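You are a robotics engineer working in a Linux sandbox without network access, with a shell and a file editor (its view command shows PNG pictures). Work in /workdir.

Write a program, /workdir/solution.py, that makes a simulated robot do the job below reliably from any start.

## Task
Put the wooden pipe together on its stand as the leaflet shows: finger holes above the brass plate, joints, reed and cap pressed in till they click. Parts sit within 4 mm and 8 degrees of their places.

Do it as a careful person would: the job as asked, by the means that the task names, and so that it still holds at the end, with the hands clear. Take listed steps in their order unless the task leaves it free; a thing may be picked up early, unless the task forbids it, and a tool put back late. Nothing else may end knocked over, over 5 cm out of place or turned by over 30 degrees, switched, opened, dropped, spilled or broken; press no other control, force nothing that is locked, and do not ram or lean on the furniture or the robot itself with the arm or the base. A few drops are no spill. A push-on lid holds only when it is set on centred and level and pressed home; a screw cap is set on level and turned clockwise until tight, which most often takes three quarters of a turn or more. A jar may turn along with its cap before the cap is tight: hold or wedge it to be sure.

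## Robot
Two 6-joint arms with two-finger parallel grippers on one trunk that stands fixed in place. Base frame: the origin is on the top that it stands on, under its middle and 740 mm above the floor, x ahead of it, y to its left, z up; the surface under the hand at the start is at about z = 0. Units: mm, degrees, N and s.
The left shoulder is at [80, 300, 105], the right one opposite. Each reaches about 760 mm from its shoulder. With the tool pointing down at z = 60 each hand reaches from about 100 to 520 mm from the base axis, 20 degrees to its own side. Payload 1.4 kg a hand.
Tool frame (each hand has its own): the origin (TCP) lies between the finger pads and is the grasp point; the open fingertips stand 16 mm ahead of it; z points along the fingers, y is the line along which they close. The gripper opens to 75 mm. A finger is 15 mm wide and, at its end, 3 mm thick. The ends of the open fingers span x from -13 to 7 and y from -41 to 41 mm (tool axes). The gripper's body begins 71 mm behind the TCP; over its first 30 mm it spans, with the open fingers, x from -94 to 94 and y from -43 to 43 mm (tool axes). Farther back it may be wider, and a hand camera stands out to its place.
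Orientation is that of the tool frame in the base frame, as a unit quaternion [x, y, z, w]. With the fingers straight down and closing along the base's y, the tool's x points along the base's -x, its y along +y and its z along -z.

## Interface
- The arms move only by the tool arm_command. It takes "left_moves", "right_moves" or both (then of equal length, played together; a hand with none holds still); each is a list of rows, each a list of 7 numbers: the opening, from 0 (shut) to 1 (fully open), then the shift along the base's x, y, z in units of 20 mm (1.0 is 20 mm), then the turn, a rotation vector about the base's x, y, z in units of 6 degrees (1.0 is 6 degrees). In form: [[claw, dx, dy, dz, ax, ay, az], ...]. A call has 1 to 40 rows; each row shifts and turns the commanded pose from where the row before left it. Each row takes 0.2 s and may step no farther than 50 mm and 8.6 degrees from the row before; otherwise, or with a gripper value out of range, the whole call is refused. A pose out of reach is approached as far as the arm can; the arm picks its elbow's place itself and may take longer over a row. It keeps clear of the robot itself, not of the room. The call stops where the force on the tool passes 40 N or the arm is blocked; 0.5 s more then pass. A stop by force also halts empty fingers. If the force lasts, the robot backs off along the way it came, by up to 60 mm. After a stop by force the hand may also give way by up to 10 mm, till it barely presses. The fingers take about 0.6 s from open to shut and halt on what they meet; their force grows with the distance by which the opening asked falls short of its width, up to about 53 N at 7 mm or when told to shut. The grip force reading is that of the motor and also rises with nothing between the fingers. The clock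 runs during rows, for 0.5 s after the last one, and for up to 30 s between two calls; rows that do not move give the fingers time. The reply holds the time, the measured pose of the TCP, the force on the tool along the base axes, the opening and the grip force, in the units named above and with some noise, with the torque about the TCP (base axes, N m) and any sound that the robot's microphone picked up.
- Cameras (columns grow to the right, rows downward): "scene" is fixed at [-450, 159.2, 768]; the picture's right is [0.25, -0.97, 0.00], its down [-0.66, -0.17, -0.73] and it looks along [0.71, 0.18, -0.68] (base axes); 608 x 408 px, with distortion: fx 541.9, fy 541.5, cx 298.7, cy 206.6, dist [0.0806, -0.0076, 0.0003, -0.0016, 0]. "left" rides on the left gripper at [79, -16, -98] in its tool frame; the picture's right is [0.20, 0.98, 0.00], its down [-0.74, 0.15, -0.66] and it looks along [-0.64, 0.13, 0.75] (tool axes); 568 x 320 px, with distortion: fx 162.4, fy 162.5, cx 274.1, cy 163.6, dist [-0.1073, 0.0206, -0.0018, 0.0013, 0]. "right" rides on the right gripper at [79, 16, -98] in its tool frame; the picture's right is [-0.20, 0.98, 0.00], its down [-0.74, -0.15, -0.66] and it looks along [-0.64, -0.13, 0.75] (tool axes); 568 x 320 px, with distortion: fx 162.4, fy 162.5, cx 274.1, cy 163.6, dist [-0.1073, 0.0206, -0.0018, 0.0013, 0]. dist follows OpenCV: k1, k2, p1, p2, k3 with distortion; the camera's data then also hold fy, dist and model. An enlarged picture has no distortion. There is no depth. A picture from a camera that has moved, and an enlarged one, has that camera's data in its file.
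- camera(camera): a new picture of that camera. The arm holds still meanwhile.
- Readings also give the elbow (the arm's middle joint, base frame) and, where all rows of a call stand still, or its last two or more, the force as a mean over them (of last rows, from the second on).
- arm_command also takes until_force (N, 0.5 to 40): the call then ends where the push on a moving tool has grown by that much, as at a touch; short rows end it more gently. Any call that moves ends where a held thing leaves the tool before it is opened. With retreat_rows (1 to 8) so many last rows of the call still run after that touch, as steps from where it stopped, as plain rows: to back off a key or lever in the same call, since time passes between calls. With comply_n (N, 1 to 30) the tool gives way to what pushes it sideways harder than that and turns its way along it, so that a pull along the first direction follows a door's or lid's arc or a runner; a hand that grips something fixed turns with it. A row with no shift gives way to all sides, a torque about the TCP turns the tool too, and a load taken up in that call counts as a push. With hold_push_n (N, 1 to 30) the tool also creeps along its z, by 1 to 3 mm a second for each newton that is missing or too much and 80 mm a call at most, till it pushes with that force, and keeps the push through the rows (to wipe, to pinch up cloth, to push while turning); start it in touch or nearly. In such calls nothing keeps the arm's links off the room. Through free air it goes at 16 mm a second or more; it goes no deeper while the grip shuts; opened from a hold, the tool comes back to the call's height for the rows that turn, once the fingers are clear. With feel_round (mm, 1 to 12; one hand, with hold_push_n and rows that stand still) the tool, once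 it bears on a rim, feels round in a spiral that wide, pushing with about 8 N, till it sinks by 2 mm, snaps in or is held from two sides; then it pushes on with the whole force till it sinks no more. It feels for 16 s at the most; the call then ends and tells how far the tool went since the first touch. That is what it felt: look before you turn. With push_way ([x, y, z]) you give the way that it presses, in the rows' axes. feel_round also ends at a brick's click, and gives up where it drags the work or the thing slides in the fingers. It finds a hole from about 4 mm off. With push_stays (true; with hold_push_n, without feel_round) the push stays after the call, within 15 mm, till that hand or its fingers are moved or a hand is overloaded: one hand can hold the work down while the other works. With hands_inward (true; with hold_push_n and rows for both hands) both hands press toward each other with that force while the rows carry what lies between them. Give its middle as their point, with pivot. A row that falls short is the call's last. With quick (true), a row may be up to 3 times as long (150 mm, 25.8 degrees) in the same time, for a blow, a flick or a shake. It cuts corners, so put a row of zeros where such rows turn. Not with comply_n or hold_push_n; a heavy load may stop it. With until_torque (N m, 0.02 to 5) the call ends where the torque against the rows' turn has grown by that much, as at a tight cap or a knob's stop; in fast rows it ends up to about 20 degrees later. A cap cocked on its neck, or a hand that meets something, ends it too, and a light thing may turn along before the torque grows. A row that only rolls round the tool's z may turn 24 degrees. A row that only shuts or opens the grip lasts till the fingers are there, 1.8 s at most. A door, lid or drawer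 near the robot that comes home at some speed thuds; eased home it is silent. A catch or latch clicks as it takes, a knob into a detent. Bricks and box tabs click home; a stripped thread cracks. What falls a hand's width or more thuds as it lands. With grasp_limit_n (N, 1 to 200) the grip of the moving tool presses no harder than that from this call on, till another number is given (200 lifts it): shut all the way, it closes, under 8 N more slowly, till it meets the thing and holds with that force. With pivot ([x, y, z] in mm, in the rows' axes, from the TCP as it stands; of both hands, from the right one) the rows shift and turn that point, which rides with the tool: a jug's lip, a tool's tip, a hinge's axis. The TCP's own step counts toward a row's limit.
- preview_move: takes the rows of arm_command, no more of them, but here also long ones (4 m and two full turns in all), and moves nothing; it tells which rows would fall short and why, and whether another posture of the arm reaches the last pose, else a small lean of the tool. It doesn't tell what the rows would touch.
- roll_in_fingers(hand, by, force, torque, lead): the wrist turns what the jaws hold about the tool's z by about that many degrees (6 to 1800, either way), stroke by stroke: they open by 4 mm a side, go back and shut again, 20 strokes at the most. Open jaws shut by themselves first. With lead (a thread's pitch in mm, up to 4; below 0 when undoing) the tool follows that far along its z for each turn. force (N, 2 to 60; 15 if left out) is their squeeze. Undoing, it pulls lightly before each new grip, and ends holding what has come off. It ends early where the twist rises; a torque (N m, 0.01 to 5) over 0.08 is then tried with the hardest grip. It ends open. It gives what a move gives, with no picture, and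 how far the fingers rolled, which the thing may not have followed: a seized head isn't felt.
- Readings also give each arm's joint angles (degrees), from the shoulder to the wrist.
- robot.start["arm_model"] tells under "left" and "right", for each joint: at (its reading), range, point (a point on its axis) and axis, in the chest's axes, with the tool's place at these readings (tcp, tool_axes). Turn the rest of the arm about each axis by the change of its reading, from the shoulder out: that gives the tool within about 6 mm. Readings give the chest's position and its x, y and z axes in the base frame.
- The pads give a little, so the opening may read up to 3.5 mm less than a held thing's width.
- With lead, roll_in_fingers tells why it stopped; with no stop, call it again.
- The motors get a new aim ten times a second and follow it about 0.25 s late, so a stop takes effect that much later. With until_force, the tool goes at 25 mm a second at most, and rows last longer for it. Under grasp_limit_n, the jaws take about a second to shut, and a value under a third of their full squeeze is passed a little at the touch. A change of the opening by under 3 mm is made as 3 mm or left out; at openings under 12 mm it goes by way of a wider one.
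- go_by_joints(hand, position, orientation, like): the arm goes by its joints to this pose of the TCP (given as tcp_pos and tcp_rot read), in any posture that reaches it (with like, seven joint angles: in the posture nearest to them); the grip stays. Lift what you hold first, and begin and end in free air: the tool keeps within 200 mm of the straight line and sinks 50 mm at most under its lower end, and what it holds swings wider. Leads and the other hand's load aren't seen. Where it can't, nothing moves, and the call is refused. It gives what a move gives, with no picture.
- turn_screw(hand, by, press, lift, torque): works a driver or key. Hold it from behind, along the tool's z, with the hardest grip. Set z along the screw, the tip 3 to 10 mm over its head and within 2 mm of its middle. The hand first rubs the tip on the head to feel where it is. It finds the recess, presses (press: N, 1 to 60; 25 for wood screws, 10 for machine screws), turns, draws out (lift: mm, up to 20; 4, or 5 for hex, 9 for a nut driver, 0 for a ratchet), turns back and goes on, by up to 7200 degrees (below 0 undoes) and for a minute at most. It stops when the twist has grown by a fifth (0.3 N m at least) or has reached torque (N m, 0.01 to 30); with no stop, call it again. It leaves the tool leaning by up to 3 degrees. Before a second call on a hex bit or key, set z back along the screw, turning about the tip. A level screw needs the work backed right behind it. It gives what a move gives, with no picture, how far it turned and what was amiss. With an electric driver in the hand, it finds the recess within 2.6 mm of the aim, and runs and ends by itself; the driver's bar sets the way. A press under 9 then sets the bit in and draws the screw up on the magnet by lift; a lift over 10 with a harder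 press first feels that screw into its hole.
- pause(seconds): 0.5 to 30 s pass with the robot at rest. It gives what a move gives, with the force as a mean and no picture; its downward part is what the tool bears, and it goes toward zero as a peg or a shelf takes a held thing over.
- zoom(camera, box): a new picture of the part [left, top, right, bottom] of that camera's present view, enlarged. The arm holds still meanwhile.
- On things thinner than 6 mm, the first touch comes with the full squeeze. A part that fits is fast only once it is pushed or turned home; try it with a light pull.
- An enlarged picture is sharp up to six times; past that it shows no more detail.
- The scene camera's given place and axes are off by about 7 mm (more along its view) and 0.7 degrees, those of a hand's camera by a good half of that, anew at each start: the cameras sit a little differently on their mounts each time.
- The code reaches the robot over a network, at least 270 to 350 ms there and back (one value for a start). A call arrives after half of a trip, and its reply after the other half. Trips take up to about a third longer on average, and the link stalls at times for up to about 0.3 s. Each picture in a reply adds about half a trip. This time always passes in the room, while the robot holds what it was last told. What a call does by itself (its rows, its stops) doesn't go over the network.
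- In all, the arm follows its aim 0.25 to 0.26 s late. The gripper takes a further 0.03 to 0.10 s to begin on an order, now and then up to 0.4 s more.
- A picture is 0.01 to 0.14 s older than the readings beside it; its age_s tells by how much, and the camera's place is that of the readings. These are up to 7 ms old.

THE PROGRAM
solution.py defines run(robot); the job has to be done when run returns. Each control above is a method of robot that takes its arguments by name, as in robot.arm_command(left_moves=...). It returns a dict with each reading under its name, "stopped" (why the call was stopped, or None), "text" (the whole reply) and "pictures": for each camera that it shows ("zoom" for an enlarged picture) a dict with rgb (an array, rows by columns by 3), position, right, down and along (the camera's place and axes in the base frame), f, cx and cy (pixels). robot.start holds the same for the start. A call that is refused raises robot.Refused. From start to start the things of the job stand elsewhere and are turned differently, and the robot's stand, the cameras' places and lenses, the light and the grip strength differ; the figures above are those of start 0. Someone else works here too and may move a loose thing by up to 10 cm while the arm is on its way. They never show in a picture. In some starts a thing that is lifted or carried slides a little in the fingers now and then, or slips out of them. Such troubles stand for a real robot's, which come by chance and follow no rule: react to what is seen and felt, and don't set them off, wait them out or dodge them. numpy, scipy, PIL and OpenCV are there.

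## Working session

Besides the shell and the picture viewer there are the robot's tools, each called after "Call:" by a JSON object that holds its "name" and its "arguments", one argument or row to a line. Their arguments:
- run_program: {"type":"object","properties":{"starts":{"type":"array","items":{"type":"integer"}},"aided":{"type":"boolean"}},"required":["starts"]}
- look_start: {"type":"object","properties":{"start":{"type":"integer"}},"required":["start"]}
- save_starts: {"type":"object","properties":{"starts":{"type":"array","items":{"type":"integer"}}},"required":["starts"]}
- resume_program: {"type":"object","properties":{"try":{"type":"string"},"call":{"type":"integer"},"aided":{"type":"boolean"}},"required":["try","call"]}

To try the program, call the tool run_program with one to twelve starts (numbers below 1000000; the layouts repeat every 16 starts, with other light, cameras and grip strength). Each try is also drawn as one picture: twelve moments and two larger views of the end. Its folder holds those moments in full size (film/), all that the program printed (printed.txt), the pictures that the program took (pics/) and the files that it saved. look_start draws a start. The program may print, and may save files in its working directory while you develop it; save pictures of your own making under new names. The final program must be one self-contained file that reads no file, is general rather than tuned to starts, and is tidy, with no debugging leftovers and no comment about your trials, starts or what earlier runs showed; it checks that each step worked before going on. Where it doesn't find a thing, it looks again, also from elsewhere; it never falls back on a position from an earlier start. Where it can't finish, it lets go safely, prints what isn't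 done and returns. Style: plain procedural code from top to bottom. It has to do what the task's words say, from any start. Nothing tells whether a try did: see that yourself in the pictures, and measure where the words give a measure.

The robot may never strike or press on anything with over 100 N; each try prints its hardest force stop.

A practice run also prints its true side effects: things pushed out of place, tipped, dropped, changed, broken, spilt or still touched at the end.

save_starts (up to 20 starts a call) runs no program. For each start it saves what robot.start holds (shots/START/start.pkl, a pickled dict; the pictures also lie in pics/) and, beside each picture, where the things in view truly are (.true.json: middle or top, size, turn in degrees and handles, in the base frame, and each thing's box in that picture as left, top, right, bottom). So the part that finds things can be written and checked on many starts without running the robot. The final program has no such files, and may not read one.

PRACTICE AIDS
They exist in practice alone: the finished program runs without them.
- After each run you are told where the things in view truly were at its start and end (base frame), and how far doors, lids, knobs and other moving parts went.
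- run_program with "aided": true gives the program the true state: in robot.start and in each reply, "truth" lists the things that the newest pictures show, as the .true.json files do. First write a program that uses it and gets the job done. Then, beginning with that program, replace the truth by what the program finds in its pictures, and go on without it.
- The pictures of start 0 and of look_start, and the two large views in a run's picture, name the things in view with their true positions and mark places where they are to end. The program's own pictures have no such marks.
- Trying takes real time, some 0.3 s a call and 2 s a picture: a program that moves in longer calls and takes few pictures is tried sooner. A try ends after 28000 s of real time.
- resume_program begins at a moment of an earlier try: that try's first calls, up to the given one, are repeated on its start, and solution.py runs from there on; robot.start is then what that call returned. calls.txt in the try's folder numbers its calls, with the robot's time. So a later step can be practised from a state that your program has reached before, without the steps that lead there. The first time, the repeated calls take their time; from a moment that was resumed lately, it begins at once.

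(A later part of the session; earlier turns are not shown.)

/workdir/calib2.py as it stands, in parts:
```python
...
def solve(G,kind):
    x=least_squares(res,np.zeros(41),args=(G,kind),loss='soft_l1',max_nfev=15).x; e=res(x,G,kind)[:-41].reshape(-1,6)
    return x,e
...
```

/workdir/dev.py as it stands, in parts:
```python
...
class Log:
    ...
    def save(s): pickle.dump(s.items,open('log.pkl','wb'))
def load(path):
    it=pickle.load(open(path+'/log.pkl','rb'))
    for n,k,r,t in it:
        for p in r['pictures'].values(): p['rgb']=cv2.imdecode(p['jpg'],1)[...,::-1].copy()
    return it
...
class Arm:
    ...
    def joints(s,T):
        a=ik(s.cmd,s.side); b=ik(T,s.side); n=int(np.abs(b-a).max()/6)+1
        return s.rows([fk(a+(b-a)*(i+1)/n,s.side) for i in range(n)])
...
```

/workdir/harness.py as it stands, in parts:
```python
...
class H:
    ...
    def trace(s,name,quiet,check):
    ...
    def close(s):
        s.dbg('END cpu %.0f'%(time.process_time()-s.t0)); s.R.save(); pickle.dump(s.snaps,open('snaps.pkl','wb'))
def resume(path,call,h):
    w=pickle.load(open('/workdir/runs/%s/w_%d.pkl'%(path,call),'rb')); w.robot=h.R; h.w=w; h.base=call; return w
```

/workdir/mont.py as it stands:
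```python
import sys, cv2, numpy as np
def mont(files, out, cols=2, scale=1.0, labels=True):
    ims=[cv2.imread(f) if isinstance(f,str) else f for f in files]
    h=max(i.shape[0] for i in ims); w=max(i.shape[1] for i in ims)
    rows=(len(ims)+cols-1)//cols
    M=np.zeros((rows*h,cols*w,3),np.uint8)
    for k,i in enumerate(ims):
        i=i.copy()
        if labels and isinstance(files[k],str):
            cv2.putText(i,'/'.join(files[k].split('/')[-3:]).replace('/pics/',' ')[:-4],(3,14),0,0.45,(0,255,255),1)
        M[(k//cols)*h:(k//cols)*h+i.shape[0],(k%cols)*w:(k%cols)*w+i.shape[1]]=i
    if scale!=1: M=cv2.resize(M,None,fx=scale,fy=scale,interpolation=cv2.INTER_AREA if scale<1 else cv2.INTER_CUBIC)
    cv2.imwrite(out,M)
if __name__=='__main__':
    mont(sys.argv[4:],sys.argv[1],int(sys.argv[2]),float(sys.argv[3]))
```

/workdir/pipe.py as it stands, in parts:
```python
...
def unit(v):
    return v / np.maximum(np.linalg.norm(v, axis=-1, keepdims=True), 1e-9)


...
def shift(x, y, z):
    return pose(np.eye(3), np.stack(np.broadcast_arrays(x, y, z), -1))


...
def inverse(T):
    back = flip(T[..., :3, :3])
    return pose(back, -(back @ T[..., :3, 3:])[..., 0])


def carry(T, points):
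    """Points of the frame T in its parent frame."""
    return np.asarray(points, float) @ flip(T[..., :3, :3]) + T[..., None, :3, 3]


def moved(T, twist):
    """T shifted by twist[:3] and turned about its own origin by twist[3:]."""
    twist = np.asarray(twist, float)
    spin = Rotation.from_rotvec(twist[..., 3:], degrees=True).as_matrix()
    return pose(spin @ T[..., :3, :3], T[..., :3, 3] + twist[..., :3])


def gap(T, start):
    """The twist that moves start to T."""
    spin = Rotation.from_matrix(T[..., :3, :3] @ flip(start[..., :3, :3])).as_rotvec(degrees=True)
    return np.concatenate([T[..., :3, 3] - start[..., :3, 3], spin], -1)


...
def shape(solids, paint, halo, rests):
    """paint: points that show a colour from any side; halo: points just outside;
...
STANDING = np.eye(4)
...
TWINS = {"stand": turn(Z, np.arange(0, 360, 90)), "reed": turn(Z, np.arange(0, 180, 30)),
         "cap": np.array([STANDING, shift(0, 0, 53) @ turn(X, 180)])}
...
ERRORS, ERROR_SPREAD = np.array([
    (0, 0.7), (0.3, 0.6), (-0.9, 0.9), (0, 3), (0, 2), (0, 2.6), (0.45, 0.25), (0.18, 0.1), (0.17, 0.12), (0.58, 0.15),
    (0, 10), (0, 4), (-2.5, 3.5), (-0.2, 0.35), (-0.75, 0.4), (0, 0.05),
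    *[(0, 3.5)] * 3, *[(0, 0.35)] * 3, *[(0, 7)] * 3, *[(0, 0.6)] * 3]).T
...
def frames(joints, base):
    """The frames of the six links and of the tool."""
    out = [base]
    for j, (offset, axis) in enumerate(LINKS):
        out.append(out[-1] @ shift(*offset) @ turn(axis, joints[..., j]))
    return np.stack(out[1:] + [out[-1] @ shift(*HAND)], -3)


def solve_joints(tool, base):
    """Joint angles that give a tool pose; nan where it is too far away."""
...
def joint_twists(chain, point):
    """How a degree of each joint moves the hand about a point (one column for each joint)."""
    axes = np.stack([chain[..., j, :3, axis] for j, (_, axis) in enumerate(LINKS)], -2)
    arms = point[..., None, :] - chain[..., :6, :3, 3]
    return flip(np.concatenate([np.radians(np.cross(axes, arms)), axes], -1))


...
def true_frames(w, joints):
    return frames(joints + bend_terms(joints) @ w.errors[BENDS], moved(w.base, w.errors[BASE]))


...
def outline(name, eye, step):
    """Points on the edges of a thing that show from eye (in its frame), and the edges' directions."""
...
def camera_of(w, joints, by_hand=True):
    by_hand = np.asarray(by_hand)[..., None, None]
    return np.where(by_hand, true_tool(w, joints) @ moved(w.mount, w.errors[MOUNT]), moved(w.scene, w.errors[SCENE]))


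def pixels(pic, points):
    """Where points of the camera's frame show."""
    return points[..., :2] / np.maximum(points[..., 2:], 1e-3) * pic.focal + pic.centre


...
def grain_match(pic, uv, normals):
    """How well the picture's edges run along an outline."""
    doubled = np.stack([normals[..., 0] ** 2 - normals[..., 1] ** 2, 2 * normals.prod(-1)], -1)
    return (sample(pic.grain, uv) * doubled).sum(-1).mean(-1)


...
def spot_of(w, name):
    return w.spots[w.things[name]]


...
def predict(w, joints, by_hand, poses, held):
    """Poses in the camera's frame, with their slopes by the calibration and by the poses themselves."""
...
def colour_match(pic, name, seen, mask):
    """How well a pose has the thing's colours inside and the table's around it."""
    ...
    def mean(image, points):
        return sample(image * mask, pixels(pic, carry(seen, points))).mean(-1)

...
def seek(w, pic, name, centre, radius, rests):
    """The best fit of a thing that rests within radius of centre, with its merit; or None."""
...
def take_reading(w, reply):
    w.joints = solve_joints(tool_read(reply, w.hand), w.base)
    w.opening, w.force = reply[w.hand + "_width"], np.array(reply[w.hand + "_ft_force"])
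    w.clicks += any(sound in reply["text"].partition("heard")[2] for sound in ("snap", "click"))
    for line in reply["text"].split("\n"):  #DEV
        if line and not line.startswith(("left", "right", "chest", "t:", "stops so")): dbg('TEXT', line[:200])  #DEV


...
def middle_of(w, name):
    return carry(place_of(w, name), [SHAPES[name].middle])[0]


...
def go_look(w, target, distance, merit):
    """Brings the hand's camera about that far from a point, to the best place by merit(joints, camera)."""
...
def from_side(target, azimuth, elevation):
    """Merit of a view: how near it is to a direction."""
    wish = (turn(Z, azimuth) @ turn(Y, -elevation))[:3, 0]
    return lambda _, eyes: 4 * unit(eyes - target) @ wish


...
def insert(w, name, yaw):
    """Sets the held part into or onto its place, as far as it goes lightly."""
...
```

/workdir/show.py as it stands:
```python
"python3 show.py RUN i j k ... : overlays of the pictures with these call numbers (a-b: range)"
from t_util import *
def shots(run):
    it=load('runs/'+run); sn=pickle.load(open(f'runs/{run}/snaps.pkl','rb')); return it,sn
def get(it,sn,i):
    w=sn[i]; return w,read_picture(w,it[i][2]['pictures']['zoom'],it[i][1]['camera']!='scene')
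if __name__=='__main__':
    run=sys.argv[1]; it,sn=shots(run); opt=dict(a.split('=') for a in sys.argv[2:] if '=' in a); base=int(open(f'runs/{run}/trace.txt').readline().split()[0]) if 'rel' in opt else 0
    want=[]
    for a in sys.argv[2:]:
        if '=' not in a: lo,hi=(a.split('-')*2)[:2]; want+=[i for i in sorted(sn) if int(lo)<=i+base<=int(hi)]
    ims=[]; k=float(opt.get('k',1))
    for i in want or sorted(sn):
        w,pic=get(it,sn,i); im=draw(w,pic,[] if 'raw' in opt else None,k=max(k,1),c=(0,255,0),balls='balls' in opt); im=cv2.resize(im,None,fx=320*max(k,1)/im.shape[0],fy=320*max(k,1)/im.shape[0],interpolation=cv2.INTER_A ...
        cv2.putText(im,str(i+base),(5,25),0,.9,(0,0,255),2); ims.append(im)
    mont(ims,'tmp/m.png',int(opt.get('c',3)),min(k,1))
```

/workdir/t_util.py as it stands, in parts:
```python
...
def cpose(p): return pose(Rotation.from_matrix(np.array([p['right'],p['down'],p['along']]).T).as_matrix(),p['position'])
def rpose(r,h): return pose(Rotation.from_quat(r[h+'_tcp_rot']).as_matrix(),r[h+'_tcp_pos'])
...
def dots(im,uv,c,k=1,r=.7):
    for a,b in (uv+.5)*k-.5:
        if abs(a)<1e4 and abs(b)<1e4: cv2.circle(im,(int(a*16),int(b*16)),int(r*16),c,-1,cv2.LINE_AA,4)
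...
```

```bash
cd /workdir; cat > t_x.py <<'E'
from t_util import *
from show import shots,get
P.dbg=lambda *a:None
for run,idx in (('009_start8',(6,9,14,17,20,23,26,29)),('008_start8',None)):
  it,sn=shots(run); wf=sn[max(sn)]; ims=[]
  for i in idx or [i for i in sorted(sn) if 3<i<31]:
    w,pic=get(it,sn,i); w.errors=wf.errors; w.spread=np.diag(ERROR_SPREAD**2)
    w.things={'stand':0}; w.spots=[spot_of(wf,'stand')]; T=w.spots[0].pose
    fit=seek(w,pic,'stand',T[:3,3],120,[STANDING])
    if not fit: print(i,'none'); continue
    cam=camera_of(w,pic.joints); tw=max(TWINS['stand'],key=lambda t:np.trace((cam@fit.seen@t)[:3,:3].T@T[:3,:3]))
    real=T@inverse(fit.seen@tw); g=gap(real,cam); J=joint_twists(true_frames(w,pic.joints),cam[:3,3])
    seen,by_e,_=predict(w,pic.joints,True,T,False); A=by_e[:,:6]; miss=fit.offset-gap(seen,fit.about@tw); I=fit.information
    dq=np.linalg.solve(A.T@I@A+np.eye(6)/9,A.T@I@miss)
    print(i,'%.2f'%fit.merit,pic.joints,'cam',g,'dq',dq,it[i][2]['pictures']['zoom'].get('age_s'))
E
OMP_NUM_THREADS=1 python3 t_x.py
```

```text
6 2.08 [ -4.3   9.4  80.7  82.1  -2.6 -50.4] cam [-2.4  1.9  2.9 -0.9 -0.4 -0.4] dq [ 0.4 -0.6  0.2 -0.1  1.0  0.6] 0.033
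9 1.98 [ 46.2 -60.0 123.7  74.7  28.8  83.9] cam [ 16.7 -12.8  -4.7  -2.7  -0.1  -2.3] dq [-3.4  0.4  0.6 -0.6  2.0 -3.0] 0.032
14 0.88 [ 75.3 -59.4 142.2  66.6  63.5  95.8] cam [  4.0 -34.5   0.6  -1.6  -4.0   7.5] dq [  4.0  -7.7   3.4  -3.6   5.1 -11.1] 0.019
17 1.78 [ 89.2 -35.1 125.2  77.3  55.8  94.4] cam [ 7.3 -1.9 -0.7  1.0 -0.5 -2.5] dq [-1.6 -1.0  0.8  0.4  0.7  1.3] 0.043
20 1.97 [ -43.2  -29.5  122.0   67.4  -56.1 -106.4] cam [-0.3  2.0  0.1 -0.4 -0.2 -0.7] dq [ 0.3 -0.7  0.5 -1.3  0.4  1.4] 0.05
23 1.79 [-38.2 -66.2 127.1  72.9 -19.3 -42.6] cam [11.9  4.8  4.7 -3.2  3.5  3.8] dq [ 5.0  1.6  0.1 -0.0  1.7 -2.1] 0.041
26 1.09 [-48.7 -35.0 121.4  81.9 -35.2 -35.7] cam [57.3 41.9  6.9 -2.2 -0.2 -9.1] dq [ 14.0  -3.1   1.0 -13.4   3.8  24.7] 0.045
29 2.01 [-18.8 -24.7 114.5  81.8  -0.3  -1.7] cam [ 9.8  2.8  5.3 -0.4  2.3  0.1] dq [ 2.1  3.0 -2.1  1.0  1.3  1.7] 0.039
6 2.18 [-16.9  -5.3  95.7  79.0  -5.2 -52.6] cam [-0.8  2.5 -1.2 -0.5 -0.4 -0.1] dq [ 0.5 -0.6  0.8 -0.7  0.5  0.5] 0.031
9 1.81 [ 75.4 -35.5 125.0  75.0  51.9  99.7] cam [ 1.1 -4.2  1.2  0.5  0.2  0.4] dq [-0.6 -1.1  0.4 -0.6 -0.5 -1.2] 0.025
12 1.94 [ 18.9 -57.9 139.1  48.0  -1.3 -68.3] cam [ 0.8  1.4  0.5 -0.3  0.1 -0.1] dq [ 0.5  0.5 -0.1 -0.1  0.5  0.1] 0.025
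15 1.96 [-39.0 -52.6 127.5  72.7 -46.1  20.1] cam [ 8.4  4.8  3.9 -0.6  0.9 -0.9] dq [ 2.3  0.5 -0.6 -1.7  1.8  2.9] 0.018
18 2.01 [ 33.7 -23.2 113.5  72.7 -10.2 -13.7] cam [ 7.0  0.4  3.1  0.2  1.5 -0.3] dq [-1.5  2.0 -1.6  0.7 -1.2 -0.8] 0.03
21 1.88 [ 57.9 -62.7 132.6  73.8  49.6  93.8] cam [14.1 -1.4  9.9 -0.8 -3.6  5.0] dq [ 1.4  0.7 -0.5 -7.8  2.3 -8.2] 0.045
24 1.77 [ 22.8 -67.0 130.2  76.9   7.8  68.4] cam [-38.2 -15.2  -0.9  -0.0   2.8  -2.5] dq [-2.0 -5.8 -1.6 10.8  0.0  1.3] 0.034
27 2.05 [  1.2   1.4  95.3  69.9   4.6 -52.0] cam [ 1.5 11.0  0.4 -0.4 -0.5  2.0] dq [ 2.5 -0.5  0.4 -0.4  0.5  0.4] 0.021
30 1.72 [ 25.5  -7.8 103.4  80.0  -4.0  50.9] cam [ 2.6 -1.1  1.1  0.2  0.5 -0.2] dq [-0.5  0.5 -0.4  0.3 -0.3 -0.3] 0.035
```

```bash
cd /workdir; cat > t_x.py <<'E'
from t_util import *
from show import shots,get
P.dbg=lambda *a:None
rng=np.random.default_rng(0)
def align(w,pic,tr):
    cam=camera_of(w,pic.joints); best=[]
    names=['stand','rack','leaflet']
    def edges(cam):
        pts=[];ds=[]
        for n in names:
            p,d=outline(n,(inverse(tr[n])@cam)[:3,3],6 if n!='leaflet' else 15); pts.append(carry(tr[n],p)); ds.append(d@tr[n][:3,:3].T)
        return np.concatenate(pts),np.concatenate(ds)
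    pts,ds=edges(cam)
    def score(cams):
        inv=inverse(cams); uv=pixels(pic,carry(inv,pts)); nn=unit(pixels(pic,carry(inv,pts+.05*ds))-uv)[...,::-1]*[1,-1]
        return grain_match(pic,uv,nn)+0.25*sum(colour_match(pic,n,inv@tr[n],1) for n in names[:2])
    g0=pic.grain; tw=rng.normal(0,[20,20,12,4,4,4],(6000,6))
    for s,blur in ((1,8),(.3,5),(.2,3),(.1,2),(.06,1),(.03,.3),(.015,.3),(.008,.3)):
        pic.grain=cv2.GaussianBlur(g0,(0,0),blur)*(1+blur/1.5); sc=np.concatenate([score(moved(cam,t)) for t in np.array_split(tw,10)]); top=tw[np.argsort(-sc)[:60]]
        tw=np.r_[top,top.mean(0)+rng.multivariate_normal(np.zeros(6),np.cov(top.T),1500),np.repeat(top,25,0)+rng.normal(0,[20,20,12,4,4,4],(1500,6))*s*.3]
    pic.grain=g0; return cam,top[0],sc.max()
for run,idx in (('009_start8',(6,9,14,17,20,23,26,29)),):
  it,sn=shots(run); wf=sn[max(sn)]; ims=[]; tr={n:spot_of(wf,n).pose for n in ('stand','rack','leaflet')}
  for i in idx:
    w,pic=get(it,sn,i); w.errors=wf.errors
    cam,g,sc=align(w,pic,tr); J=joint_twists(true_frames(w,pic.joints),cam[:3,3]); W=np.diag([1/4]*3+[1/.7]*3); A=W@J
    dq=np.linalg.solve(A.T@A+np.eye(6)/25,A.T@W@g); print(i,'%.2f'%sc,pic.joints,'cam',g,'dq',dq,'res',g-J@dq)
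    im=pic.rgb[...,::-1].copy(); C=moved(cam,g)
    for n in tr: dots(im,pixels(pic,carry(inverse(C)@tr[n],outline(n,(inverse(tr[n])@C)[:3,3],4)[0])),(0,255,0))
    ims.append(im)
mont(ims,'tmp/m.png',3,0.7)
E
OMP_NUM_THREADS=1 python3 t_x.py
```

```text
6 0.87 [ -4.3   9.4  80.7  82.1  -2.6 -50.4] cam [-2.7  1.3 -2.6 -0.2 -0.7 -0.2] dq [ 0.2 -1.0  1.5 -1.3  0.2  0.3] res [-0.4  0.1 -0.5 -0.0 -0.0  0.0]
9 0.80 [ 46.2 -60.0 123.7  74.7  28.8  83.9] cam [ 13.0 -15.3  -4.2  -3.1  -0.4  -1.2] dq [-5.6 -0.1 -0.5  0.1 -1.0 -5.3] res [ 7.1 -6.8  0.2  0.2  0.3  0.5]
14 0.74 [ 75.3 -59.4 142.2  66.6  63.5  95.8] cam [-2.9 -3.1  2.8 -5.3 -4.2  7.0] dq [ 5.0 -0.1 -1.5 -2.7  3.6 -9.3] res [ 6.4 -1.2  0.1  0.0 -0.0  0.7]
17 0.76 [ 89.2 -35.1 125.2  77.3  55.8  94.4] cam [-14.0  -4.2  15.3   0.6   1.0   0.2] dq [ 2.5  0.1 -3.3  5.7 -0.5  3.8] res [-4.5 -0.2  1.2 -0.1 -0.2 -0.4]
20 0.58 [ -43.2  -29.5  122.0   67.4  -56.1 -106.4] cam [ 9.6 -7.9  6.3 -0.5  0.6  2.0] dq [ 0.5  3.4 -3.1  1.7  0.2 -2.5] res [-0.8 -1.7  0.8  0.1  0.1  0.2]
23 0.90 [-38.2 -66.2 127.1  72.9 -19.3 -42.6] cam [14.5  2.0  6.8 -3.5  3.9  4.5] dq [ 7.2  2.5 -0.7 -0.2  4.3 -1.7] res [10.1 12.4  0.3 -0.9  0.8 -0.1]
26 0.82 [-48.7 -35.0 121.4  81.9 -35.2 -35.7] cam [ 9.3  0.3 -2.3  3.2 -5.5 -5.5] dq [-5.1  0.1  0.1 -3.0 -5.6  2.7] res [-0.2 -0.5 -0.4  0.1 -0.1 -0.1]
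29 0.93 [-18.8 -24.7 114.5  81.8  -0.3  -1.7] cam [ 4.2 -1.9  2.0  0.2  1.2  0.7] dq [ 0.4  1.7 -0.9  0.4  0.1 -0.4] res [ 0.3 -0.1  0.3  0.0  0.0  0.0]
```

View /workdir/tmp/m.png

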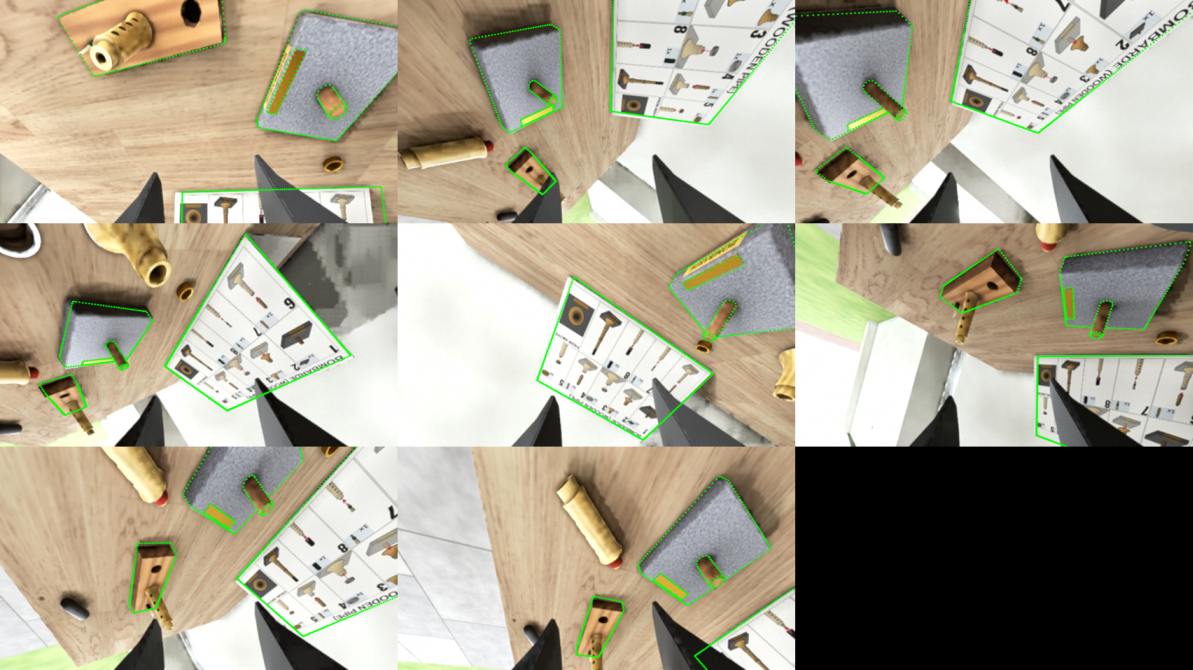

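```bash
cd /workdir; cp solution.py tmp/sol_full.py; head -30 runs/009_start8/calls.txt | cut -c1-100 | tail -9; cat > solution.py <<'E'
import sys; sys.path.insert(0,'/workdir')
from harness import *
def run(robot):
    R=Log(robot); base=P.shift(60,-300,105)
    for k in range(4):
        r=R.zoom(camera='right',box=[120,20,450,200])
        r=R.pause(seconds=0.5+k*0.13); print(np.array(r['right_joint angles']),r['right_ft_force'])
    R.save()
E
```

```text
22 46.0 s arm_command
23 46.3 s zoom
24 47.5 s preview_move
25 50.0 s arm_command
26 50.4 s zoom
27 51.8 s preview_move
28 54.3 s arm_command
29 54.6 s zoom
30 57.3 s preview_move
```

Call:
{"name": "resume_program", "arguments": {
  "try": "009_start8",
  "call": 25
}}

```text
start 8: the program ran to its end; ended at 59 s after 8 calls; force stops 0; side effects: none; picture: runs/010_start8/film.png
truly, at the start (base frame, mm): pipe stand middle [299.0, -243.0, 34.0], turned 28.0 degrees; pipe bell middle [201.0, -113.0, 32.0], turned -172.0 degrees; wide ferrule middle [148.0, -184.0, 6.0], turned 116.0 degrees; narrow ferrule middle [355.0, -99.0, 6.0], turned -47.0 degrees; thick pipe joint middle [197.0, -354.0, 15.0], turned 101.0 degrees; slim pipe joint middle [379.0, -453.0, 61.0], turned -78.0 degrees; cane reed middle [422.0, -493.0, 33.0], turned -43.0 degrees; reed cap middle [313.0, -575.0, 12.0], turned 156.0 degrees; joint rack middle [379.0, -453.0, 12.0], turned -43.0 degrees; leaflet middle [560.0, -63.0, 133.0], turned -44.0 degrees
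truly, at the end (base frame, mm): pipe stand middle [299.0, -243.0, 34.0], turned 28.0 degrees; pipe bell middle [201.0, -113.0, 32.0], turned -172.0 degrees; wide ferrule middle [148.0, -184.0, 6.0], turned 116.0 degrees; narrow ferrule middle [355.0, -99.0, 6.0], turned -47.0 degrees; thick pipe joint middle [197.0, -354.0, 15.0], turned 101.0 degrees; slim pipe joint middle [379.0, -453.0, 61.0], turned -78.0 degrees; cane reed middle [422.0, -493.0, 33.0], turned -43.0 degrees; reed cap middle [313.0, -575.0, 12.0], turned 156.0 degrees; joint rack middle [379.0, -453.0, 12.0], turned -43.0 degrees; leaflet middle [560.0, -63.0, 133.0], turned -44.0 degrees
[-48.2 -35.0   0.0 121.4  81.7  55.5 -35.1] [0.2, -0.8, -0.1]
[-48.1 -35.0   0.0 121.4  81.7  55.6 -34.9] [-0.7, 0.1, 0.5]
[-48.1 -35.0   0.0 121.5  81.7  55.6 -34.9] [-1.1, -0.7, 0.5]
[-48.1 -35.0   0.0 121.5  81.7  55.6 -34.9] [-0.8, -0.8, 1.3]
```

```bash
cd /workdir; cat > t_x2.py <<'E'
from t_util import *
it=load('runs/010_start8'); old=load('runs/009_start8'); ims=[old[26][2]['pictures']['zoom']['rgb'][...,::-1]]
print(old[26][1],{k:v for k,v in old[26][2]['pictures']['zoom'].items() if k not in('rgb','jpg')})
for n,a,r,t in it:
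    if n=='zoom': ims.append(r['pictures']['zoom']['rgb'][...,::-1]); p=r['pictures']['zoom']; print(np.array(p['position']),np.array(p['along'])*100,p['age_s'])
mont([cv2.resize(i,(568,320)) for i in ims],'tmp/m.png',3,0.7)
E
OMP_NUM_THREADS=1 python3 t_x2.py
```

```text
{'camera': 'right', 'box': [113.4, 6.9, 434.8, 188.0]} {'position': array([  76.9, -331.5,  214.1]), 'right': array([ 0.2,  0.9,  0.4]), 'down': array([ 0.3, -0.5,  0.8]), 'along': array([ 0.9, -0.1, -0.3]), 'f': 247.9, 'cx': 286.0, 'cy': 276.5, 'age_s': 0.045}
[  77.2 -331.3  214.0] [ 94.1  -7.9 -32.9] 0.035
[  76.5 -330.9  214.5] [ 93.5  -8.5 -34.3] 0.029
[  76.5 -330.9  214.5] [ 93.5  -8.5 -34.3] 0.018
[  76.5 -330.9  214.5] [ 93.5  -8.5 -34.3] 0.033
```

View /workdir/tmp/m.png

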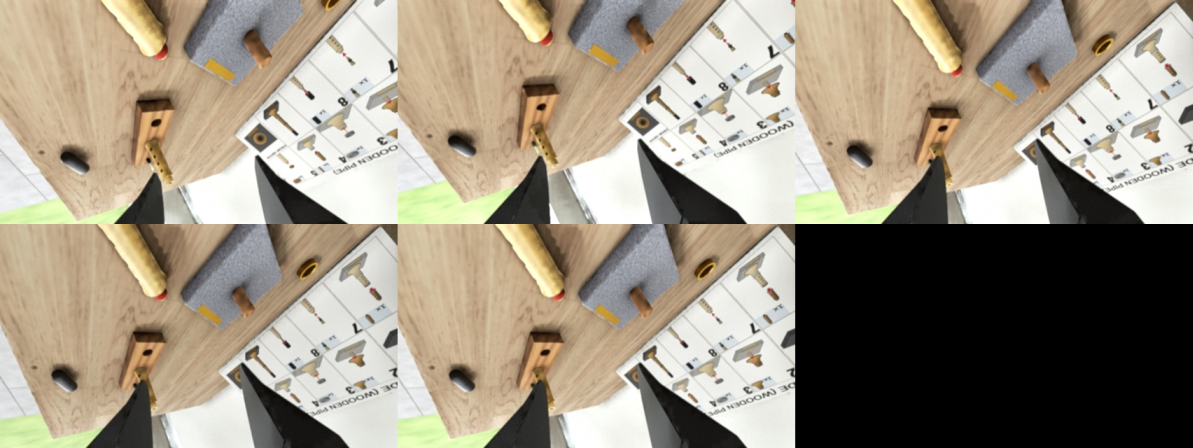

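```bash
cd /workdir; cat > solution.py <<'E'
import sys; sys.path.insert(0,'/workdir')
from harness import *
def run(robot):
    R=Log(robot)
    for k in range(10): r=R.zoom(camera='right',box=[120,20,450,200])
    r=R.arm_command(right_moves=[[1,0,0,0,0,0,0]]*2); print(np.array(r['right_joint angles']),r['right_ft_force'],r['right_moment'])
    for k in range(3): r=R.zoom(camera='right',box=[120,20,450,200])
    r=R.pause(seconds=2); print(np.array(r['right_joint angles']),r['right_ft_force'])
    for k in range(2): r=R.zoom(camera='right',box=[120,20,450,200])
    R.save()
E
cat > t_x2.py <<'E'
from t_util import *
it=load('runs/'+sys.argv[1]); ps=[r['pictures']['zoom'] for n,a,r,t in it if n=='zoom']; sift=cv2.SIFT_create(); kp=[sift.detectAndCompute(cv2.cvtColor(p['rgb'],cv2.COLOR_RGB2GRAY),None) for p in ps]
for p,(k,d) in zip(ps,kp):
    m=[a for a,b in cv2.BFMatcher().knnMatch(d,kp[-1][1],2) if a.distance<.7*b.distance]; A=np.array([k[x.queryIdx].pt for x in m]); B=np.array([kp[-1][0][x.trainIdx].pt for x in m])
    H,inl=cv2.findHomography(A,B,cv2.RANSAC,3); inl=inl[:,0]>0; ray=lambda U: unit(np.c_[(U-[p['cx'],p['cy']])/p['f'],np.ones(len(U))])
    r=Rotation.align_vectors(ray(B[inl]),ray(A[inl]))[0].as_rotvec(degrees=True)
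    print('seen',r,'read',gap(inverse(cpose(ps[-1]))@cpose(p),np.eye(4))[3:],p['age_s'],inl.sum())
E
```

```text
(no output)
```

Call:
{"name": "resume_program", "arguments": {
  "try": "009_start8",
  "call": 25
}}

```text
start 8: the program ran to its end; ended at 63 s after 17 calls; force stops 0; side effects: none; picture: runs/011_start8/film.png
truly, at the start (base frame, mm): pipe stand middle [299.0, -243.0, 34.0], turned 28.0 degrees; pipe bell middle [201.0, -113.0, 32.0], turned -172.0 degrees; wide ferrule middle [148.0, -184.0, 6.0], turned 116.0 degrees; narrow ferrule middle [355.0, -99.0, 6.0], turned -47.0 degrees; thick pipe joint middle [197.0, -354.0, 15.0], turned 101.0 degrees; slim pipe joint middle [379.0, -453.0, 61.0], turned -78.0 degrees; cane reed middle [422.0, -493.0, 33.0], turned -43.0 degrees; reed cap middle [313.0, -575.0, 12.0], turned 156.0 degrees; joint rack middle [379.0, -453.0, 12.0], turned -43.0 degrees; leaflet middle [560.0, -63.0, 133.0], turned -44.0 degrees
truly, at the end (base frame, mm): pipe stand middle [299.0, -243.0, 34.0], turned 28.0 degrees; pipe bell middle [201.0, -113.0, 32.0], turned -172.0 degrees; wide ferrule middle [148.0, -184.0, 6.0], turned 116.0 degrees; narrow ferrule middle [355.0, -99.0, 6.0], turned -47.0 degrees; thick pipe joint middle [197.0, -354.0, 15.0], turned 101.0 degrees; slim pipe joint middle [379.0, -453.0, 61.0], turned -78.0 degrees; cane reed middle [422.0, -493.0, 33.0], turned -43.0 degrees; reed cap middle [313.0, -575.0, 12.0], turned 156.0 degrees; joint rack middle [379.0, -453.0, 12.0], turned -43.0 degrees; leaflet middle [560.0, -63.0, 133.0], turned -44.0 degrees
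[-48.1 -35.0   0.0 121.5  81.7  55.6 -34.9] [0.0, -0.5, 0.8] [-0.01, 0.02, 0.0]
[-48.1 -35.0   0.0 121.5  81.7  55.7 -34.9] [-0.8, 0.2, -0.5]
```

```bash
cd /workdir; OMP_NUM_THREADS=1 python3 t_x2.py 011_start8
```

```text
seen [-7.8 -1.9  5.6] read [-0.6  0.7  0.2] 0.035 174
seen [-4.8 -1.3  3.7] read [-0.6  0.6  0.4] 0.044 245
seen [-1.9 -0.6  1.3] read [-0.6  0.5  0.4] 0.022 315
seen [-0.1  0.0 -0.1] read [-0.0  0.0 -0.0] 0.041 405
seen [-0.0 -0.0  0.0] read [-0.0  0.0 -0.0] 0.043 392
seen [-0.0 -0.0  0.0] read [-0.0  0.0 -0.0] 0.042 425
seen [-0.0 -0.0  0.0] read [-0.0  0.0 -0.0] 0.034 426
seen [-0.0 -0.0  0.0] read [-0.0  0.0 -0.0] 0.023 407
seen [-0.0 -0.0  0.0] read [-0.0  0.0 -0.0] 0.045 439
seen [-0.0 -0.0  0.0] read [-0.0  0.0 -0.0] 0.031 431
seen [-0.0 -0.0  0.0] read [-0.0  0.0 -0.0] 0.049 451
seen [-0.0 -0.0  0.0] read [-0.0  0.0 -0.0] 0.038 434
seen [-0.0 -0.0  0.0] read [-0.0  0.0 -0.0] 0.048 462
seen [-0.0 -0.0  0.0] read [-0.0 -0.0  0.0] 0.029 480
seen [ 0.0 -0.0  0.0] read [ 0.0  0.0  0.0] 0.034 652
```

```bash
cd /workdir; cat > t_x.py <<'E'
from t_util import *
import glob,t_j
o=t_j.rows('009_start8'); print([q for i,q,*_ in o if i in(242,247,306)])
rows=[]
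for run in ['009_start3','009_start4','009_start7','009_start8']:
    f=max(glob.glob(f'runs/{run}/w_*.pkl'),key=lambda p:int(p.split('w_')[1][:-4])); w=pickle.load(open(f,'rb'))
    for s in w.sightings:
        sp=w.spots[s.spot]
        if s.by_hand and not sp.held and sp.views>2:
            seen=predict(w,s.joints,True,sp.pose,False)[0]; m=s.offset-gap(seen,s.about); ch=frames(s.joints,w.base)
            rows.append((np.hypot(*(ch[4,:2,3]-w.base[:2,3])),m@s.information@m,s.joints[1]))
    o=t_j.rows(run); L=np.array([np.r_[q,c-q,np.hypot(*(frames(q,w.base)[4,:2,3]-w.base[:2,3]))] for i,q,c,F,wd,st,n,g in o if n>3 and abs(F).max()<3])
    print(run,'lag rms',L[:,6:12].std(0),'mean',L[:,6:12].mean(0)); 
    for r in L[np.abs(L[:,6:12]).max(1)>1.5][:8]: print('   ',r)
rows=np.array(rows)
for lo,hi in((0,60),(60,100),(100,140),(140,180),(180,250),(250,350),(350,700)):
    k=(rows[:,0]>=lo)&(rows[:,0]<hi); print(lo,hi,k.sum(),np.percentile(rows[k,1],[50,75,90]) if k.any() else '')
E
OMP_NUM_THREADS=1 python3 t_x.py
```

```text
[array([  2.68, -55.18, 147.83,  20.65, -15.74,  -6.33]), array([  2.72, -55.58, 150.87,  18.53, -15.85,  -6.41]), array([  3.12, -56.42, 151.37,  19.19, -15.12,  -6.20])]
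009_start3 lag rms [ 0.96  0.35  0.37  0.55  0.98  0.72] mean [ 0.16 -0.01 -0.04  0.24  0.24  0.49]
    [  0.93 -58.27 113.51  56.78  23.24  62.96  -1.61  -0.01   0.12  -0.05  -1.49   0.19  31.12]
    [-32.13 -66.89 126.57  52.24 -15.64  -0.58   3.36  -0.09  -0.29   0.06   3.46   1.73  27.03]
    [ -3.40 -61.19 132.03  40.59  17.65  10.29   1.11   0.24  -0.32   0.51   1.57   1.12  69.27]
    [ 22.03 -63.59 125.08  56.61  41.03  22.84   2.54   0.32  -0.57   1.57   2.79   2.32  35.52]
    [  4.24 -59.71 121.96  57.27  22.49  14.69   2.50   0.49  -0.80   1.35   2.66   2.17  45.41]
    [-27.37 -69.51 126.88  51.72 -19.56 -71.71   2.04  -0.05  -0.12   0.00   1.79   0.88  16.57]
    [-28.11 -59.87 114.54  57.60 -12.47  -4.30   2.80   0.33  -0.61   0.47   2.67   1.50  25.34]
    [ 19.40 -56.13 111.42  63.48  37.28  19.86   2.02   0.17  -0.25   1.09   2.08   1.76  32.98]
009_start4 lag rms [ 0.45  0.30  0.28  0.38  0.34  0.48] mean [-0.02 -0.26  0.08  0.28 -0.01 -0.09]
009_start7 lag rms [ 0.25  0.27  0.34  0.37  0.27  0.34] mean [ 0.01  0.32 -0.21 -0.14 -0.08 -0.03]
    [ -50.02  -62.94  135.78   75.04  -63.49 -103.26    0.96   -0.66    0.51   -0.85    0.83    1.82   41.05]
009_start8 lag rms [ 1.13  0.79  0.92  1.18  1.14  1.14] mean [-1.10 -0.10 -0.79  0.31 -0.87 -0.50]
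    [ 46.55 -59.74 123.70  73.74  29.05  84.22   0.98   0.38  -0.28   1.96   1.77   2.05  35.91]
    [ 74.91 -59.41 142.37  65.97  62.52  96.97   1.40  -0.01   0.20   0.99   3.47   2.47  67.18]
    [ -43.41  -29.16  121.94   67.33  -56.27 -106.38    0.05    1.82   -1.78    2.60   -0.91   -2.03  164.72]
    [-38.62 -66.48 127.38  72.32 -20.12 -43.53  -6.90   1.54  -1.15   2.23  -7.00  -5.15  17.02]
    [-18.63   3.75  91.66  63.16  13.55  79.18   0.87  -0.14  -0.04  -0.70   1.61   1.16 314.41]
    [ 24.97  -4.73  85.22  80.53  11.33  95.41   0.78   0.33  -1.13   0.31   1.73   1.31 254.57]
    [-21.29   9.35  74.06  80.07   3.32 -57.21  -0.79   1.10  -2.44   1.22  -1.94  -0.36 321.02]
    [ 47.68  -5.65 122.25  54.88  37.09  21.51  -0.56  -1.58   0.66  -1.43  -0.49  -1.41 251.56]
0 60 28 [  6.31  10.36  32.26]
60 100 27 [  2.54   4.59  11.04]
100 140 71 [  2.82   4.92  20.40]
140 180 72 [ 3.05  5.37  9.05]
180 250 158 [ 2.25  4.34  8.64]
250 350 191 [  2.82   6.19  13.00]
350 700 35 [  3.00   7.13  12.22]
```

```bash
cd /workdir; cat > solution.py <<'E'
import sys; sys.path.insert(0,'/workdir')
from harness import *
def run(robot):
    h=H(robot,[]); w=resume('009_start8',62,h); w.floor=60; w.margin=25
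    for k in range(26):
        tg=P.middle_of(w,['stand','bell','rack','narrow ferrule'][k%4])
        m=P.from_side(tg,w.random.uniform(0,360),w.random.uniform(15,70)) if k<18 else (lambda q,e: -np.abs(q[:,1]+60)/10+w.random.normal(0,.3,len(q)))
        if P.go_look(w,tg,220,m):
            for j in range(3): h.R.zoom(camera='right',box=[120,20,450,200])
            P.take_reading(w,h.R.pause(seconds=2)); h.R.zoom(camera='right',box=[120,20,450,200])
    h.close()
E
cat > t_x2.py <<'E'
from t_util import *
it=load('runs/'+sys.argv[1]); sift=cv2.SIFT_create(); base=shift(60,-300,105); ps=[]
for n,a,r,t in it:
    if n=='arm_command': q=solve_joints(rpose(r,'right'),base); rows=len(a['right_moves']); ps=[]; st=r['stopped']
    if n=='pause': q2=solve_joints(rpose(r,'right'),base)
    if n=='zoom': ps.append(r['pictures']['zoom'])
    if len(ps)==4:
        kp=[sift.detectAndCompute(cv2.cvtColor(p['rgb'],cv2.COLOR_RGB2GRAY),None) for p in ps]; out=[]
        for p,(k,d) in zip(ps[:3],kp):
            m=[a for a,b in cv2.BFMatcher().knnMatch(d,kp[-1][1],2) if a.distance<.7*b.distance]; A=np.array([k[x.queryIdx].pt for x in m]); B=np.array([kp[-1][0][x.trainIdx].pt for x in m])
            up=A[:,1]<200; A,B=A[up],B[up]
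            H,inl=cv2.findHomography(A,B,cv2.RANSAC,3); inl=inl[:,0]>0; ray=lambda U: unit(np.c_[(U-[p['cx'],p['cy']])/p['f'],np.ones(len(U))])
            r=Rotation.align_vectors(ray(B[inl]),ray(A[inl]))[0].as_rotvec(degrees=True); out.append(np.linalg.norm(r-gap(inverse(cpose(ps[-1]))@cpose(p),np.eye(4))[3:]))
        print(rows,q,'r%4.0f'%np.hypot(*(frames(q,base)[4,:2,3]-base[:2,3])),'unread',np.array(out),'read %.1f'%np.abs(q2-q).max(),st or ''); ps=[]
E
```

```text
(no output)
```

Call:
{"name": "resume_program", "arguments": {
  "try": "009_start8",
  "call": 62
}}

```text
start 8: the program ran to its end; ended at 380 s after 182 calls; force stops 0; side effects: none; picture: runs/012_start8/film.png
truly, at the start (base frame, mm): pipe stand middle [299.0, -243.0, 34.0], turned 28.0 degrees; pipe bell middle [201.0, -113.0, 32.0], turned -172.0 degrees; wide ferrule middle [148.0, -184.0, 6.0], turned 116.0 degrees; narrow ferrule middle [355.0, -99.0, 6.0], turned -47.0 degrees; thick pipe joint middle [197.0, -354.0, 15.0], turned 101.0 degrees; slim pipe joint middle [379.0, -453.0, 61.0], turned -78.0 degrees; cane reed middle [422.0, -493.0, 33.0], turned -43.0 degrees; reed cap middle [313.0, -575.0, 12.0], turned 156.0 degrees; joint rack middle [379.0, -453.0, 12.0], turned -43.0 degrees; leaflet middle [560.0, -63.0, 133.0], turned -44.0 degrees
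truly, at the end (base frame, mm): pipe stand middle [299.0, -243.0, 34.0], turned 28.0 degrees; pipe bell middle [201.0, -113.0, 32.0], turned -172.0 degrees; wide ferrule middle [148.0, -184.0, 6.0], turned 116.0 degrees; narrow ferrule middle [355.0, -99.0, 6.0], turned -47.0 degrees; thick pipe joint middle [197.0, -354.0, 15.0], turned 101.0 degrees; slim pipe joint middle [379.0, -453.0, 61.0], turned -78.0 degrees; cane reed middle [422.0, -493.0, 33.0], turned -43.0 degrees; reed cap middle [313.0, -575.0, 12.0], turned 156.0 degrees; leaflet middle [560.0, -63.0, 133.0], turned -44.0 degrees
```

```bash
cd /workdir; OMP_NUM_THREADS=1 python3 t_x2.py 012_start8
```

```text
17 [ 19.8  25.4  74.4  83.1   1.0  36.8] r 382 unread [ 0.0  0.0  0.0] read 0.2 
20 [ 41.6   9.0  89.4  80.3  -2.4 -47.6] r 315 unread [ 0.0  0.0  0.0] read 0.1 
32 [-24.4  27.8  62.8  74.7   2.1  55.7] r 408 unread [ 0.0  0.0  0.0] read 0.1 
10 [ 16.9  18.5  83.9  73.2   4.4  97.9] r 362 unread [ 0.0  0.0  0.0] read 0.1 
30 [ -9.4  10.3  94.3  76.6 -31.4 -88.3] r 319 unread [ 0.0  0.0  0.0] read 0.2 
12 [ 40.1   0.6  96.1  79.4 -17.2  -1.9] r 279 unread [ 0.0  0.0  0.0] read 0.1 
26 [-19.3  33.9  56.3  82.6  20.0  78.5] r 423 unread [ 0.0  0.0  0.0] read 0.4 
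20 [ 23.6  28.4  66.5  83.1   3.7   0.8] r 398 unread [ 0.0  0.0  0.0] read 0.1 
18 [-0.5 16.6 86.1 80.8 -0.4 77.2] r 344 unread [ 0.0  0.0  0.0] read 0.1 
30 [  5.3 -18.9 127.1  73.7 -47.5 -61.7] r 184 unread [ 0.0  0.0  0.0] read 0.1 
32 [  8.6  -2.0 114.8  38.4  44.4  65.6] r 296 unread [ 0.1  0.1  0.0] read 0.2 
11 [ 39.1  -6.7 113.5  38.4  22.6  61.9] r 284 unread [ 0.1  0.1  0.1] read 0.1 
18 [-21.8  -3.1 114.5  57.8 -43.0 -65.5] r 270 unread [ 0.1  0.0  0.1] read 0.3 
7 [  0.2  -3.2 110.2  75.4 -41.5 -72.1] r 255 unread [ 0.0  0.0  0.0] read 0.1 
27 [-16.2  20.3  74.5  68.1   0.1  45.0] r 383 unread [ 0.0  0.0  0.0] read 0.2 
24 [ 23.2  24.1  74.7  69.2  -7.7 -38.6] r 395 unread [ 0.0  0.0  0.0] read 0.1 
9 [-10.9   8.0  98.9  68.5 -33.8 -83.8] r 315 unread [ 0.0  0.0  0.0] read 0.1 
17 [ 70.5 -51.3 140.4  47.4  16.7  16.9] r 109 unread [ 0.0  0.0  0.0] read 0.4 
20 [-26.4 -58.1 160.8  16.3  -1.0 -65.9] r 113 unread [ 0.0  0.1  0.0] read 0.6 
21 [  2.4 -50.8 158.6  18.2 -36.1  43.4] r 127 unread [ 0.0  0.0  0.0] read 0.1 
23 [-21.6 -63.5 149.2  49.6 -34.3 -79.7] r  76 unread [ 0.0  0.0  0.0] read 0.2 
7 [ 19.2 -60.3 149.2  48.6 -30.4 -72.8] r  85 unread [ 0.7  0.1  0.1] read 0.0 
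13 [-18.9 -54.3 153.7  25.7  -0.5 -57.2] r 118 unread [ 0.0  0.0  0.0] read 0.6 
19 [ 48.7 -41.7 148.6  21.2  24.5  54.4] r 155 unread [ 0.0  0.0  0.0] read 0.2 
6 [ 50.8 -56.6 149.0  46.2  45.6  61.1] r  96 unread [ 0.1  0.0  0.0] read 0.3 
9 [ 89.3 -59.6 142.7  57.6  33.8  62.9] r  75 unread [ 0.0  0.0  0.0] read 0.2 
```

```bash
cd /workdir; python3 -c "
import cv2; im=cv2.imread('runs/009_start3/film.png'); print(im.shape); h=im.shape[0]; cv2.imwrite('tmp/m.png',im[int(h*.55):])"; cat t_map.py t_r.py t_plan.py | cut -c1-260
```

```text
(1000, 1280, 3)
from t_util import *
import pipe
def setup(s):
    st=pickle.load(open(f'shots/{s}/start.pkl','rb')); st.setdefault('text',''); tr=truth(s); w=begin(SimpleNamespace(start=st),'left' if tr['stand'][1,3]>0 else 'right'); w.floor,w.margin=0,15
    for n,T in tr.items(): note(w,n,T,ON_TABLE)
    return w,tr
def table(w,n,T,rise,h,roll=0):
    az0=bearing(T[:3,3]-w.base[:3,3]); g=grasps(n,az0+np.arange(-150,151,10)-yaw_of(T)).reshape(31,-1,len(STEPS[n].heights),2,4,4)[:,:13,h,roll]
    tools=T@g; J=joints_for(w,np.array([tools,tools@shift(0,0,-45),shift(0,0,rise)@tools])); pl=leeway(J).min(0)
    Jf=np.nan_to_num(J); gaps=np.reshape(clearance(w,Jf.reshape(-1,6),STEPS[n].width+16),(2,3,31,13)).min(1); lim=np.minimum(Jf-LOW,HIGH-Jf).min(0).argmin(-1)
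    return [''.join('#' if pl[i,j]>3 and gaps[1,i,j]>3 else ('c' if gaps[1,i,j]<-8 else '+') if pl[i,j]>3 else '.' if pl[i,j]<-90 else str(lim[i,j]+1) for i in range(31)) for j in range(13)]
if __name__=='__main__':
  for s in map(int,sys.argv[1:]):
    w,tr=setup(s); cols=[]
    for n,r in STEPS.items():
        T=place_for(w,n,r.seat); note(w,n,T,ON_PIPE)
        if n in('thick joint','reed','cap'): cols+=[table(w,n,T,r.entry-r.seat+20,-1,k) for k in ((0,1) if n!='reed' else (0,))]
    print(s,'thick r0, thick r180, reed, cap r0, cap r180')
    for j in range(13): print('%3d'%(j*7.5),*[c[j] for c in cols],sep=' | ')
from t_map import *
pipe.LOW[:]=[-148,-88,3,-89,-89,-119]; pipe.HIGH[:]=[148,118,177,89,89,119]
w,tr=setup(3)
for n in list(w.things): del w.things[n]
az=np.arange(-150,151,10)
for r in (150,170,190,210,230,250,280,320,380,440,480):
    note(w,'stand',shift(60+r,-300,0),ON_TABLE); o='%d'%r
    for n in STEPS: w.things.pop(n,0)
    for n,rule in STEPS.items():
        T=place_for(w,n,rule.seat); g=grasps(n,az); tilt=np.degrees(np.arccos(-g[...,2,2]))
        put=np.isfinite(ease(w,n,T,g,rule.entry-rule.seat+20,True)); e=np.isfinite(ease(w,n,T,g,0,True)); note(w,n,T,ON_PIPE)
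        if not rule.clicks: continue
        J=joints_for(w,T@g); F=max([0]+[f for f in range(4,37,4) if (e&(leeway(J+deflection(w,J,-f*UP))>0)).any()])
        o+=' | %s put %d steep %d turn %d press %d'%(n[:4],put.any(1).sum(),(put&(tilt>58)).any(1).sum(),e.sum(0).max(),F)
    print(o)
"plans for all layouts from true places"
from t_util import *
from harness import brief
import pipe,time
from multiprocessing import Pool
def work(s):
    out=[]; pipe.dbg=lambda *a: out.append(' '.join(brief(v) for v in a[1 if a[0]=='plan' else 0:-3 if a[0]=='plan' else None]))
    st=pickle.load(open(f'shots/{s}/start.pkl','rb')); st.setdefault('text',''); tr=truth(s); w=begin(SimpleNamespace(start=st),'left' if tr['stand'][1,3]>0 else 'right'); w.floor,w.margin=0,15
    if 'reed' not in tr: tr['reed']=tr['rack']@shift(58,0,11)
    if 'leaflet' not in tr: tr['leaflet']={12:shift(591,79,0)@turn(Z,-140),15:shift(540,-70,0)@turn(Z,-45)}[s]
    if 'cap' not in tr: tr['cap']=shift(230,-300,0)@SHAPES['cap'].rests[0]
    for n,T in tr.items(): note(w,n,T,ON_TABLE)
    w.table=np.array([middle_of(w,n)[:2] for n in w.things if n!='leaflet']); w.faced={'reed','slim joint'}
    for n,r in STEPS.items():
        p=plan_carry(w,n); note(w,n,place_for(w,n,r.seat,yaw_of(tr['stand'])),ON_PIPE)
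    return s,out
if __name__=='__main__':
    t=time.time()
    with Pool(2) as pool: R=pool.map(work,range(16))
    for s,o in R:
        print(s,' '.join('%s:%s/t%s/r%s'%(l[:4],l.split(' pick')[0].split()[-1],l.split('tilt ')[1].split('.')[0],l.split('roll ')[1].split()[0]) if 'pick' in l else l for l in o))
    print(time.time()-t)
```

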